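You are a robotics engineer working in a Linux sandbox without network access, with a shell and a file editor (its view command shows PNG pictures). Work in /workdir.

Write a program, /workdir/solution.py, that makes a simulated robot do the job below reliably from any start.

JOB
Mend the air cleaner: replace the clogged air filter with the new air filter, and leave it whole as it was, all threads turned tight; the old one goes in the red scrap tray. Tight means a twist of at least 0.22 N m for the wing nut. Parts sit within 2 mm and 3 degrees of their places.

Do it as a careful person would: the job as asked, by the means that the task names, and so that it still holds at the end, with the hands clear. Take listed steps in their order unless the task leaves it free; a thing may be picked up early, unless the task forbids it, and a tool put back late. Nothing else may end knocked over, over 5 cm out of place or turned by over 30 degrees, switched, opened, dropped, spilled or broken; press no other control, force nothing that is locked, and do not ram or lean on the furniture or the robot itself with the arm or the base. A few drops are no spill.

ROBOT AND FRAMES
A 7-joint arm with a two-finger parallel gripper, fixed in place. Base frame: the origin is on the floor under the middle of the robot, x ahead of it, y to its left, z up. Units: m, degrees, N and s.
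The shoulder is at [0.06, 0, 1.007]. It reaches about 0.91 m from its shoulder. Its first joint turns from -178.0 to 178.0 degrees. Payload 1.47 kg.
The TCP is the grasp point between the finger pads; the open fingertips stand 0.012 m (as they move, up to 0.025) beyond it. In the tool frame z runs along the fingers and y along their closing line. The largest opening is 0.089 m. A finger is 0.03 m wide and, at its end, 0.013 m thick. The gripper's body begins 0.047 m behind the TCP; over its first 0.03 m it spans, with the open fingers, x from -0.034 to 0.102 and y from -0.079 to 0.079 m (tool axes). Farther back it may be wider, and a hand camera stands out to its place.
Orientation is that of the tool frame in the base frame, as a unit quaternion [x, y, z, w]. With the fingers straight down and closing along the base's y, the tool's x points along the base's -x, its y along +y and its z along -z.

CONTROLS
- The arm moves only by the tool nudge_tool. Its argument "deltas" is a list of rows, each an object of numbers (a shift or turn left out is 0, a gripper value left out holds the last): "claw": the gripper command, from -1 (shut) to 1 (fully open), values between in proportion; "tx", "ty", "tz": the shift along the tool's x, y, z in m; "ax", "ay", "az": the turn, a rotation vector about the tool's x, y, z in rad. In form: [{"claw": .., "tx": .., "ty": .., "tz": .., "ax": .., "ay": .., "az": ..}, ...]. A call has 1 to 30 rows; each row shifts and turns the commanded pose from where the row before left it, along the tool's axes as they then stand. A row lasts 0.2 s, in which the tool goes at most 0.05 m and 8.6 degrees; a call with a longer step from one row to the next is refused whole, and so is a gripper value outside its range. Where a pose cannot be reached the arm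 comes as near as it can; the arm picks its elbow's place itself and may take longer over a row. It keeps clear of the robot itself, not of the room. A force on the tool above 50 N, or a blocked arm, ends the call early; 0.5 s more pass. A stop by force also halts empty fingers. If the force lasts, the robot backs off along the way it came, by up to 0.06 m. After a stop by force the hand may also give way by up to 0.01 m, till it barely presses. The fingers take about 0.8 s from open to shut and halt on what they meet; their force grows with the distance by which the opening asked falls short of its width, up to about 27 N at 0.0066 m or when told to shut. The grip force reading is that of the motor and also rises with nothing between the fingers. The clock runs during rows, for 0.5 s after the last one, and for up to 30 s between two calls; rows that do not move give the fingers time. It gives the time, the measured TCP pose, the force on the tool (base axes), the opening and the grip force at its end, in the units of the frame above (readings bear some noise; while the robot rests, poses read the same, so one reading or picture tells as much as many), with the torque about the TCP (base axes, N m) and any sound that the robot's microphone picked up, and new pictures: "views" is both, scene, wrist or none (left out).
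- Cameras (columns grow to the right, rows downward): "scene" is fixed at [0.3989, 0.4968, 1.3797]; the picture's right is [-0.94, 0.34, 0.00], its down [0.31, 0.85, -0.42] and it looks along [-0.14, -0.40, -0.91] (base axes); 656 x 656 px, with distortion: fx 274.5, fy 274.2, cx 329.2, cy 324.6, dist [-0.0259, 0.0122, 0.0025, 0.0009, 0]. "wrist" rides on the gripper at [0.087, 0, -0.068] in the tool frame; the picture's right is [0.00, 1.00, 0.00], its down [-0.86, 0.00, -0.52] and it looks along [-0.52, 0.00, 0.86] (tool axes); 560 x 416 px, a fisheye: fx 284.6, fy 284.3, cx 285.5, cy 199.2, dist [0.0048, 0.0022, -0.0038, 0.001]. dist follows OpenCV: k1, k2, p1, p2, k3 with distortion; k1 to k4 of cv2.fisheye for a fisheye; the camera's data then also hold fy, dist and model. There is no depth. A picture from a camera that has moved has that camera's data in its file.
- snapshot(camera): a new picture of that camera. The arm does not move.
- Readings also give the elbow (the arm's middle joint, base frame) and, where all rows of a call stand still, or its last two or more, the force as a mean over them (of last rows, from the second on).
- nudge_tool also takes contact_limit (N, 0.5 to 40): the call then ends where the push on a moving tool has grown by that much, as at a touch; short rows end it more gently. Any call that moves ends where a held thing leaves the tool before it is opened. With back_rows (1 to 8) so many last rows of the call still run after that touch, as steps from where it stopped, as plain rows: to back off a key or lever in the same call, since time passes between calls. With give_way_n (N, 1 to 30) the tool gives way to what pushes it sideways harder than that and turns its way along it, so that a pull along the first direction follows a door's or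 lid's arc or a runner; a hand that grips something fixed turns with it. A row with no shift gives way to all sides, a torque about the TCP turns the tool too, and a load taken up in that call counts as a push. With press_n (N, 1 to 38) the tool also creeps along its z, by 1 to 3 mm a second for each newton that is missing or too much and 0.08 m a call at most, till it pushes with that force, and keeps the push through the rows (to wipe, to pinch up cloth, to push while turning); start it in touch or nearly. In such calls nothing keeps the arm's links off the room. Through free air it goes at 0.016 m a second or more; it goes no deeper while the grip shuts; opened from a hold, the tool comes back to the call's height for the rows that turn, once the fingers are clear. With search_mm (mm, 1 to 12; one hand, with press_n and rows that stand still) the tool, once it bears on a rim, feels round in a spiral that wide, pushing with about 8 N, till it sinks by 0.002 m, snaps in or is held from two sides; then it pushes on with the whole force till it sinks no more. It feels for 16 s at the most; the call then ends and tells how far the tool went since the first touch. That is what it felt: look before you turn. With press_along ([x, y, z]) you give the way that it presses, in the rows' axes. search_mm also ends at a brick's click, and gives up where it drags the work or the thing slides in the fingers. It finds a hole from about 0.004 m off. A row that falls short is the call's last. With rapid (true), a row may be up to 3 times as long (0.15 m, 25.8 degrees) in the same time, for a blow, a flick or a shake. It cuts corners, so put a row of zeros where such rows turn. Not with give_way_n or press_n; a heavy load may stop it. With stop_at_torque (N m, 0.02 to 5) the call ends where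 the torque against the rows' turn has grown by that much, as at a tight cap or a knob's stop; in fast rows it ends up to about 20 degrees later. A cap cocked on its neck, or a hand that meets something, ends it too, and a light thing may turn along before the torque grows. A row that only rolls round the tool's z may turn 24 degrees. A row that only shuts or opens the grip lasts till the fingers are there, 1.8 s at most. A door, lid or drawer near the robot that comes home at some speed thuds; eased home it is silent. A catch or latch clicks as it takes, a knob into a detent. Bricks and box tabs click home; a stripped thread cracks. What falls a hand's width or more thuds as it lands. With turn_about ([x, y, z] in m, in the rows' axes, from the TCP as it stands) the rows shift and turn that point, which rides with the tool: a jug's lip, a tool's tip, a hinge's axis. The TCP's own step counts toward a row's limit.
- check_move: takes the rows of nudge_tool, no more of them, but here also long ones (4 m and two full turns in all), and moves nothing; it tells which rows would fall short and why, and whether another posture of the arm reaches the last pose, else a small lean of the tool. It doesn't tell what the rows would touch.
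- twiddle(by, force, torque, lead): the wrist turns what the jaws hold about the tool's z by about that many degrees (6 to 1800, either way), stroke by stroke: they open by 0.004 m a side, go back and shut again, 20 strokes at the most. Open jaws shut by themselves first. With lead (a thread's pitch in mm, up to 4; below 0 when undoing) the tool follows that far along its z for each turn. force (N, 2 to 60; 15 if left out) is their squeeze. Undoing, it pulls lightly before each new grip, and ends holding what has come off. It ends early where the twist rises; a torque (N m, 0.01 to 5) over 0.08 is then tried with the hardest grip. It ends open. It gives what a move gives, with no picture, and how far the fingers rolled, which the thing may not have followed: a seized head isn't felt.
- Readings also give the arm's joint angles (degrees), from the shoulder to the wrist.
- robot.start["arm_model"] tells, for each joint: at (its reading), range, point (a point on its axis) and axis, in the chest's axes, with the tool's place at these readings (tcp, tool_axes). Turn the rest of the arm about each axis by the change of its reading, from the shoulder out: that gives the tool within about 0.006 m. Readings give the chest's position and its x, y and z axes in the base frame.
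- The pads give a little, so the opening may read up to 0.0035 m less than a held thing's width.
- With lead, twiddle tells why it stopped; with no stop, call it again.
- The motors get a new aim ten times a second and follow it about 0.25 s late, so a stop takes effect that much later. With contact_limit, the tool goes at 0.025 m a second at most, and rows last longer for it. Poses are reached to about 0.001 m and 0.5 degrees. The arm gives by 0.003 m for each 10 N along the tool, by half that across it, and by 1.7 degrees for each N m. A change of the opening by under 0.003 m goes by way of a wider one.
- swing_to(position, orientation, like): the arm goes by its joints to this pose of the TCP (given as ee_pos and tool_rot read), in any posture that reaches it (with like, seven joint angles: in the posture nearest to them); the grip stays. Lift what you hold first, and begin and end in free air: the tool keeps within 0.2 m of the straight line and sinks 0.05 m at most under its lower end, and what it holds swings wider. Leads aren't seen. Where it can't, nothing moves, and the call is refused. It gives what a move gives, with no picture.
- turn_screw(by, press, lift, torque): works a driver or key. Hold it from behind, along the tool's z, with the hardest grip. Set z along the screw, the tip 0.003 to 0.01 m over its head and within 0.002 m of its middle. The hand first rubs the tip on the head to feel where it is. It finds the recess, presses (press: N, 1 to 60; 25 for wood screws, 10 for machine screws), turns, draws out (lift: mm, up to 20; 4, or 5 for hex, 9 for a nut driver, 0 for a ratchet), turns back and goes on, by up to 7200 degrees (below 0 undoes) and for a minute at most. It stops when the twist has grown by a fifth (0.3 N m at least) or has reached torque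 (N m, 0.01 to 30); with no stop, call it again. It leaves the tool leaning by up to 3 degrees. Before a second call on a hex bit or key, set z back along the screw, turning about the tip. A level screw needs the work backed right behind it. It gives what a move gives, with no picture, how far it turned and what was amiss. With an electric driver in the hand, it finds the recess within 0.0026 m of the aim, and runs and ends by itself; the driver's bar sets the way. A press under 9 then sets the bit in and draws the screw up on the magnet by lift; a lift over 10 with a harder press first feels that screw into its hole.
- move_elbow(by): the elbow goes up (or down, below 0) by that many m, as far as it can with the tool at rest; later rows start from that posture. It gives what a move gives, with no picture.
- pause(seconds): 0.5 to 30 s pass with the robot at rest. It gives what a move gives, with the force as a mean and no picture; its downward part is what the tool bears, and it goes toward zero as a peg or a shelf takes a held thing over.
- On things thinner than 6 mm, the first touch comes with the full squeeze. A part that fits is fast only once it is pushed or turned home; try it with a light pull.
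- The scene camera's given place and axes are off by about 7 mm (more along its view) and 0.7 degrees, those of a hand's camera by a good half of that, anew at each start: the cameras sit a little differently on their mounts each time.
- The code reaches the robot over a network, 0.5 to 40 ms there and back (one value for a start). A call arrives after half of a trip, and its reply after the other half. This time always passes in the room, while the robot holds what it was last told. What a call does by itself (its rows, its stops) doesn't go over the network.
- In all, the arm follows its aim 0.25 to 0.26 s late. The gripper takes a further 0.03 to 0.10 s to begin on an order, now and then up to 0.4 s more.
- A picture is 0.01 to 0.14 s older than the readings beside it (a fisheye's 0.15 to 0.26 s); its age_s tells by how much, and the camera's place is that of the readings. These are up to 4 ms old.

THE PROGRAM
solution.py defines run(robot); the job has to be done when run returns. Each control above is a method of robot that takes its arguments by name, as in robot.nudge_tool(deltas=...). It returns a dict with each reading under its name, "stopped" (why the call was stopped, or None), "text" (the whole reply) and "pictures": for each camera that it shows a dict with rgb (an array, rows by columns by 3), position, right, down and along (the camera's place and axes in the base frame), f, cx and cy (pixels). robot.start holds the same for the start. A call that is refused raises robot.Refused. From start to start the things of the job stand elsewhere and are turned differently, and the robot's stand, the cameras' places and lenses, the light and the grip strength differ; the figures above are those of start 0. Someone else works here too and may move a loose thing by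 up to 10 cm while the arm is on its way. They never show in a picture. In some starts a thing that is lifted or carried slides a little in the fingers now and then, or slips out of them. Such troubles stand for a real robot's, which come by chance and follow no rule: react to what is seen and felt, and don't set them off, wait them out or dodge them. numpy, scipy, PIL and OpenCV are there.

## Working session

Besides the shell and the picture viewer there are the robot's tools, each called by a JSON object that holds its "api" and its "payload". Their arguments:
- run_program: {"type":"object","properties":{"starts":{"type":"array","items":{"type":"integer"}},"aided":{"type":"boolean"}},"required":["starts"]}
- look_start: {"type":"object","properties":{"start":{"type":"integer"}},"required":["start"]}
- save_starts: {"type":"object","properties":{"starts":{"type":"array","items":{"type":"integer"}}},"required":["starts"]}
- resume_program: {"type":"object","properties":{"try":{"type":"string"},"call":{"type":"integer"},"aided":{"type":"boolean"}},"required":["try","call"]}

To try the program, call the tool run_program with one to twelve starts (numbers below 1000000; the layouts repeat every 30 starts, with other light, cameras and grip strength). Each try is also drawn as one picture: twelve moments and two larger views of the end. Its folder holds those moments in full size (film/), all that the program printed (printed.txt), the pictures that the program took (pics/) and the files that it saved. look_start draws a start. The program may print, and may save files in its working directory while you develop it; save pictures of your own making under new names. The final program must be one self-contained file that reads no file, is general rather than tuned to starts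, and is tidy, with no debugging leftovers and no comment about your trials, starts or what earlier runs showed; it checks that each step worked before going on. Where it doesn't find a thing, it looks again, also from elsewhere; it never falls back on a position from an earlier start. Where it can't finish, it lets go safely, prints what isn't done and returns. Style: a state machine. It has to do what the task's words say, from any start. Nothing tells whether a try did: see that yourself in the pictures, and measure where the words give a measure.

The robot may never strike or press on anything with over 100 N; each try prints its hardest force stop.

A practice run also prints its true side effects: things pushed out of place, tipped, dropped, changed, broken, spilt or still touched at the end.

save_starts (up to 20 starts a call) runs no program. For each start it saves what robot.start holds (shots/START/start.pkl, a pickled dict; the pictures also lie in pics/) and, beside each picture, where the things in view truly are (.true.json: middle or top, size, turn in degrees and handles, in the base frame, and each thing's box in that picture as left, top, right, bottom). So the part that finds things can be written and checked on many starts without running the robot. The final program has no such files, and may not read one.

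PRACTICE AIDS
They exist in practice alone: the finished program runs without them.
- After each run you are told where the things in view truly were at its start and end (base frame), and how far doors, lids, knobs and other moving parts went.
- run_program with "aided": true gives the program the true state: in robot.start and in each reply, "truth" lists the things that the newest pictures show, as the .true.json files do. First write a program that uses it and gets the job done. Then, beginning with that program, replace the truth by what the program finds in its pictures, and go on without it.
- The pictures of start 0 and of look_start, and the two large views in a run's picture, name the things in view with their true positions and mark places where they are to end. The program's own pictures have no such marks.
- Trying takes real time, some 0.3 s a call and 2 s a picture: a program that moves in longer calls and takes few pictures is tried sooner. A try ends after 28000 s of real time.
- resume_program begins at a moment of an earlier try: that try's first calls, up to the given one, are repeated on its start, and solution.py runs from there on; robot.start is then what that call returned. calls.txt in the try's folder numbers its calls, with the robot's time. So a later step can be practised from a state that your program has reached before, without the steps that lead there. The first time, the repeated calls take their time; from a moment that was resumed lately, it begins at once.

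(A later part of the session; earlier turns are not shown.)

View /tmp/ends.png

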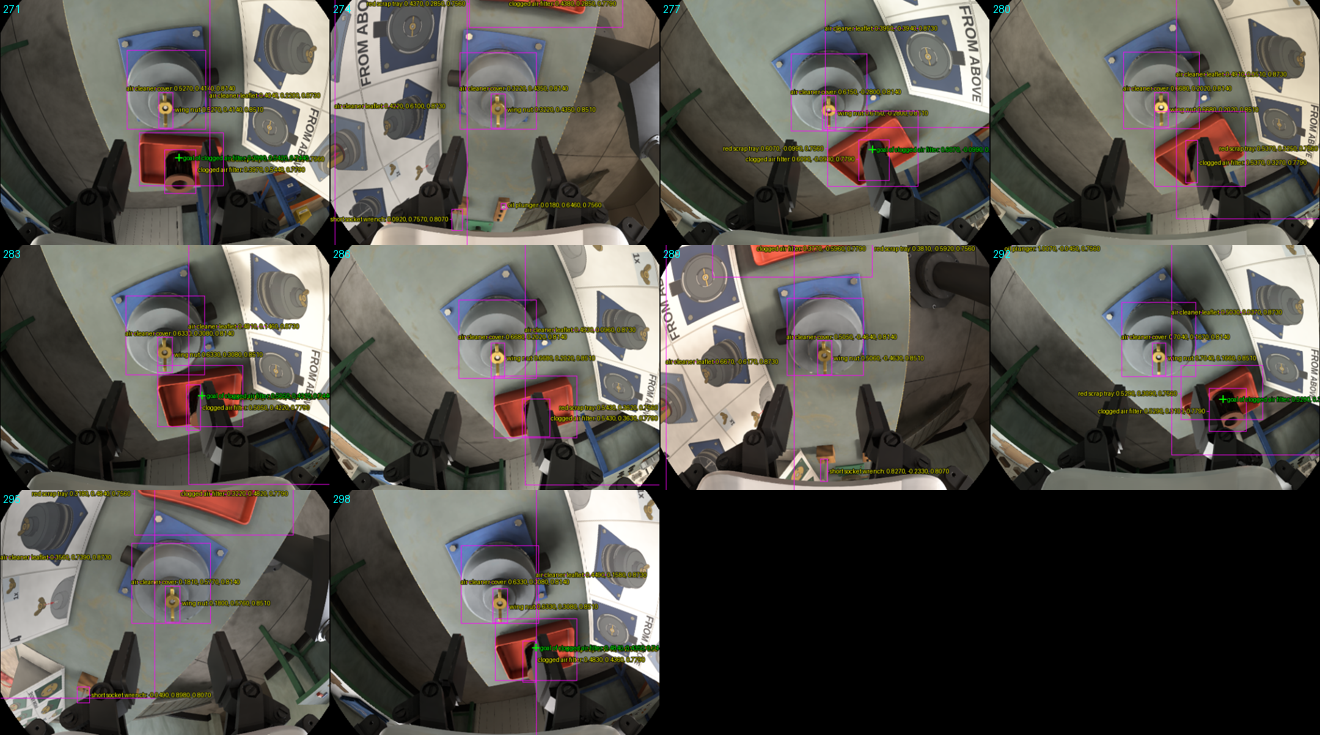

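```bash
cd /workdir; python3 -m py_compile solution.py && echo compiles; grep -nE "open\(|np\.load|pickle|imwrite|imread|truth|\.save\(" solution.py; echo ---; grep -nE "#" solution.py | head -80; ls runs 2>/dev/null | tail -15
```

```text
compiles
972:    def open(self, gap):
1294:        arm.open(grip.opening)
1389:        arm.open(hold.grip.opening)
1460:        arm.open(max(hold.grip.opening, 0.02))
1477:        self.arm.open(min(self.arm.gap + 0.015, FULL_GAP))
1696:                arm.open(0.05)
1711:        arm.open(PINCH_GAP)
1729:        self.arm.open(0.05)
1868:                    arm.open(0.03)
---
24:# ---------------------------------------------------------------- geometry
221:# ---------------------------------------------------------------- outlines
339:    slack: float = 1.0          # by how many pixels the edge may be off
379:    floor: float                # from the part's foot up to the fingertips
381:    across: int = None          # the part's axis that the fingers close along, where it is not round
382:    misfit: float = 8.0         # how far the closing line may be off
383:    beside: float = 0.0         # from the fingers' middle to the part's axis
384:    corner: float = 0.009       # from the pad's middle to where a leaning pad takes the part
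406:    least: float = 0.0          # the share of its outline that must agree with a picture
407:    seat: float = 0.0           # the height of its foot on the cleaner
408:    rests: tuple = ()           # the tilts at which it lies still, each with its play and the cost of leaving it so
409:    grips: tuple = ()           # the first is the usual one
449:# ---------------------------------------------------------------- finding things
655:# ---------------------------------------------------------------- the bench
787:# ---------------------------------------------------------------- the arm
1002:# ---------------------------------------------------------------- handling the parts
1017:    foot: np.ndarray            # in the tool's axes
1018:    lean: float                 # that of the hand when the part is upright
1019:    fallen: bool = False        # taken up as it lay
1020:    top: float = None           # of a nut that stays lying: where its top points, counted from the hand's azimuth
1021:    bias: np.ndarray = 0.0      # the camera's error in foot and lean
1059:        self.balked = set()                 # the parts that could not be picked as they stand
1060:        self.tried = defaultdict(list)      # for each part, the grasps and the free places that have not led on
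1533:# ---------------------------------------------------------------- the job
1557:        self.stack = (OLD_FILTER, LID, WING_NUT)    # what is on the cleaner, from below
1558:        self.part = None                            # the part in work
1559:        self.tight_z = None                         # the hand's height at the nut when that is home
1561:        self.turnings = 0                           # the attempts to turn over a cover that lies on its back
1562:        self.nut_left = False                       # it has fallen beside the cleaner and waits until the cover is off
068_start230
068_start232
068_start266
069_start234
069_start266
070_start271
070_start274
070_start277
070_start280
071_start283
071_start286
071_start289
071_start292
071_start295
071_start298
```

```bash
cd /workdir; for d in runs/07[01]_*; do echo "== $d"; ls $d | tr '\n' ' '; echo; cat $d/printed.txt 2>/dev/null | cut -c1-200 | tail -20; done; sed -n 1680,1745p solution.py
```

```text
== runs/070_start271
calls.txt film.png printed.txt solution.py 
The air cleaner is mended.
== runs/070_start274
calls.txt film.png printed.txt solution.py 
start_nut: the wing nut does not stay in place
The air cleaner is mended.
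== runs/070_start277
calls.txt film.png printed.txt solution.py 
The air cleaner is mended.
== runs/070_start280
calls.txt film.png printed.txt solution.py 
The air cleaner is mended.
== runs/071_start283
calls.txt film.png printed.txt solution.py 
The air cleaner is mended.
== runs/071_start286
calls.txt film.png printed.txt solution.py 
start_nut: a part slipped out of the fingers
The air cleaner is mended.
== runs/071_start289
calls.txt film.png printed.txt solution.py 
The air cleaner is mended.
== runs/071_start292
calls.txt film.png printed.txt solution.py 
The air cleaner is mended.
== runs/071_start295
calls.txt film.png printed.txt solution.py 
The air cleaner is mended.
== runs/071_start298
calls.txt film.png printed.txt solution.py 
The air cleaner is mended.
            pose = find_part(NEW_FILTER, view, bench, axis, 0.4)
            if pose is not None:
                self.hands.note(NEW_FILTER, pose)
                break
        else:
            self.hands.locate(NEW_FILTER)
        bench.chart(self.views)
        return "unscrew"

    def nut_on_stud(self):
        """The height and the wings' azimuth of the nut on the stud, or None. Glare may call for a second look."""
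        arm, axis = self.arm, self.hands.axis
        first = np.clip(arm.roll_at(axis, arm.az), -MAX_ROLL, MAX_ROLL)
        for roll in (first, first - np.copysign(70, first)):
            self.hands.travel(at(axis, 0.915), arm.bearing(axis) - roll, 0)
            if arm.gap < 0.04:
                arm.open(0.05)
            seen = find_on_axis(WING_NUT, arm.look(), axis)
            if seen is not None:
                return seen
        return None

    def pinch_nut(self, sense):
        """Pinches the wings of the nut on the stud, the wrist at the start of a stroke; gives the TCP's height."""
        arm, axis = self.arm, self.hands.axis
        seen = self.nut_on_stud()
        if seen is None:
            raise Trouble("the wing nut is not on the stud")
        z, wings = seen
        az = arm.bearing(axis) - sense * (wrap(sense * arm.roll_at(axis, wings) + 50, 180) - 50)
        arm.go(at(axis, 0.915), az, 0)
        arm.open(PINCH_GAP)
        arm.settle(at(axis, z + ON_HUB + 0.012), az, 0)
        met = arm.feel(at(axis, z + ON_HUB - 0.004), az, 0, 2.0, step=0.001)
        if not met or abs(arm.pos[2] - z - ON_HUB) > 0.003:
            raise Trouble("the fingertips did not come down on the nut's hub")
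        height = arm.pos[2] + 0.001
        self.regrip(height, az)
        return height

    def regrip(self, height, az):
        self.arm.settle(at(self.hands.axis, height), az, 0, 0.0006)
        self.arm.shut()
        if abs(self.arm.gap - BY_WINGS.width) > 0.002:
            raise Trouble("the fingers did not close on the nut's wings")

    def next_stroke(self, sense, height):
        """Lets go of the wings, rolls back by half a turn and pinches them again."""
        az = self.arm.az + 180 * sense
        self.arm.open(0.05)
        self.arm.roll(-180 * sense)
        self.regrip(height, az)

    def stroke_left(self, sense):
        return STROKE_END - sense * self.arm.roll_at(self.hands.axis, self.arm.az)

    def nut_is_caught(self):
        """Tries the pinched nut with a light pull."""
        arm, start = self.arm, self.arm.pos[2]
        for pulls in range(1, 7):
            arm.rows([{"tz": -0.0015}])
            if arm.weight() > 3.0:
                arm.rows([{"tz": 0.0015 * pulls}])
                return True
            if arm.pos[2] > start + 0.003:
                break
```

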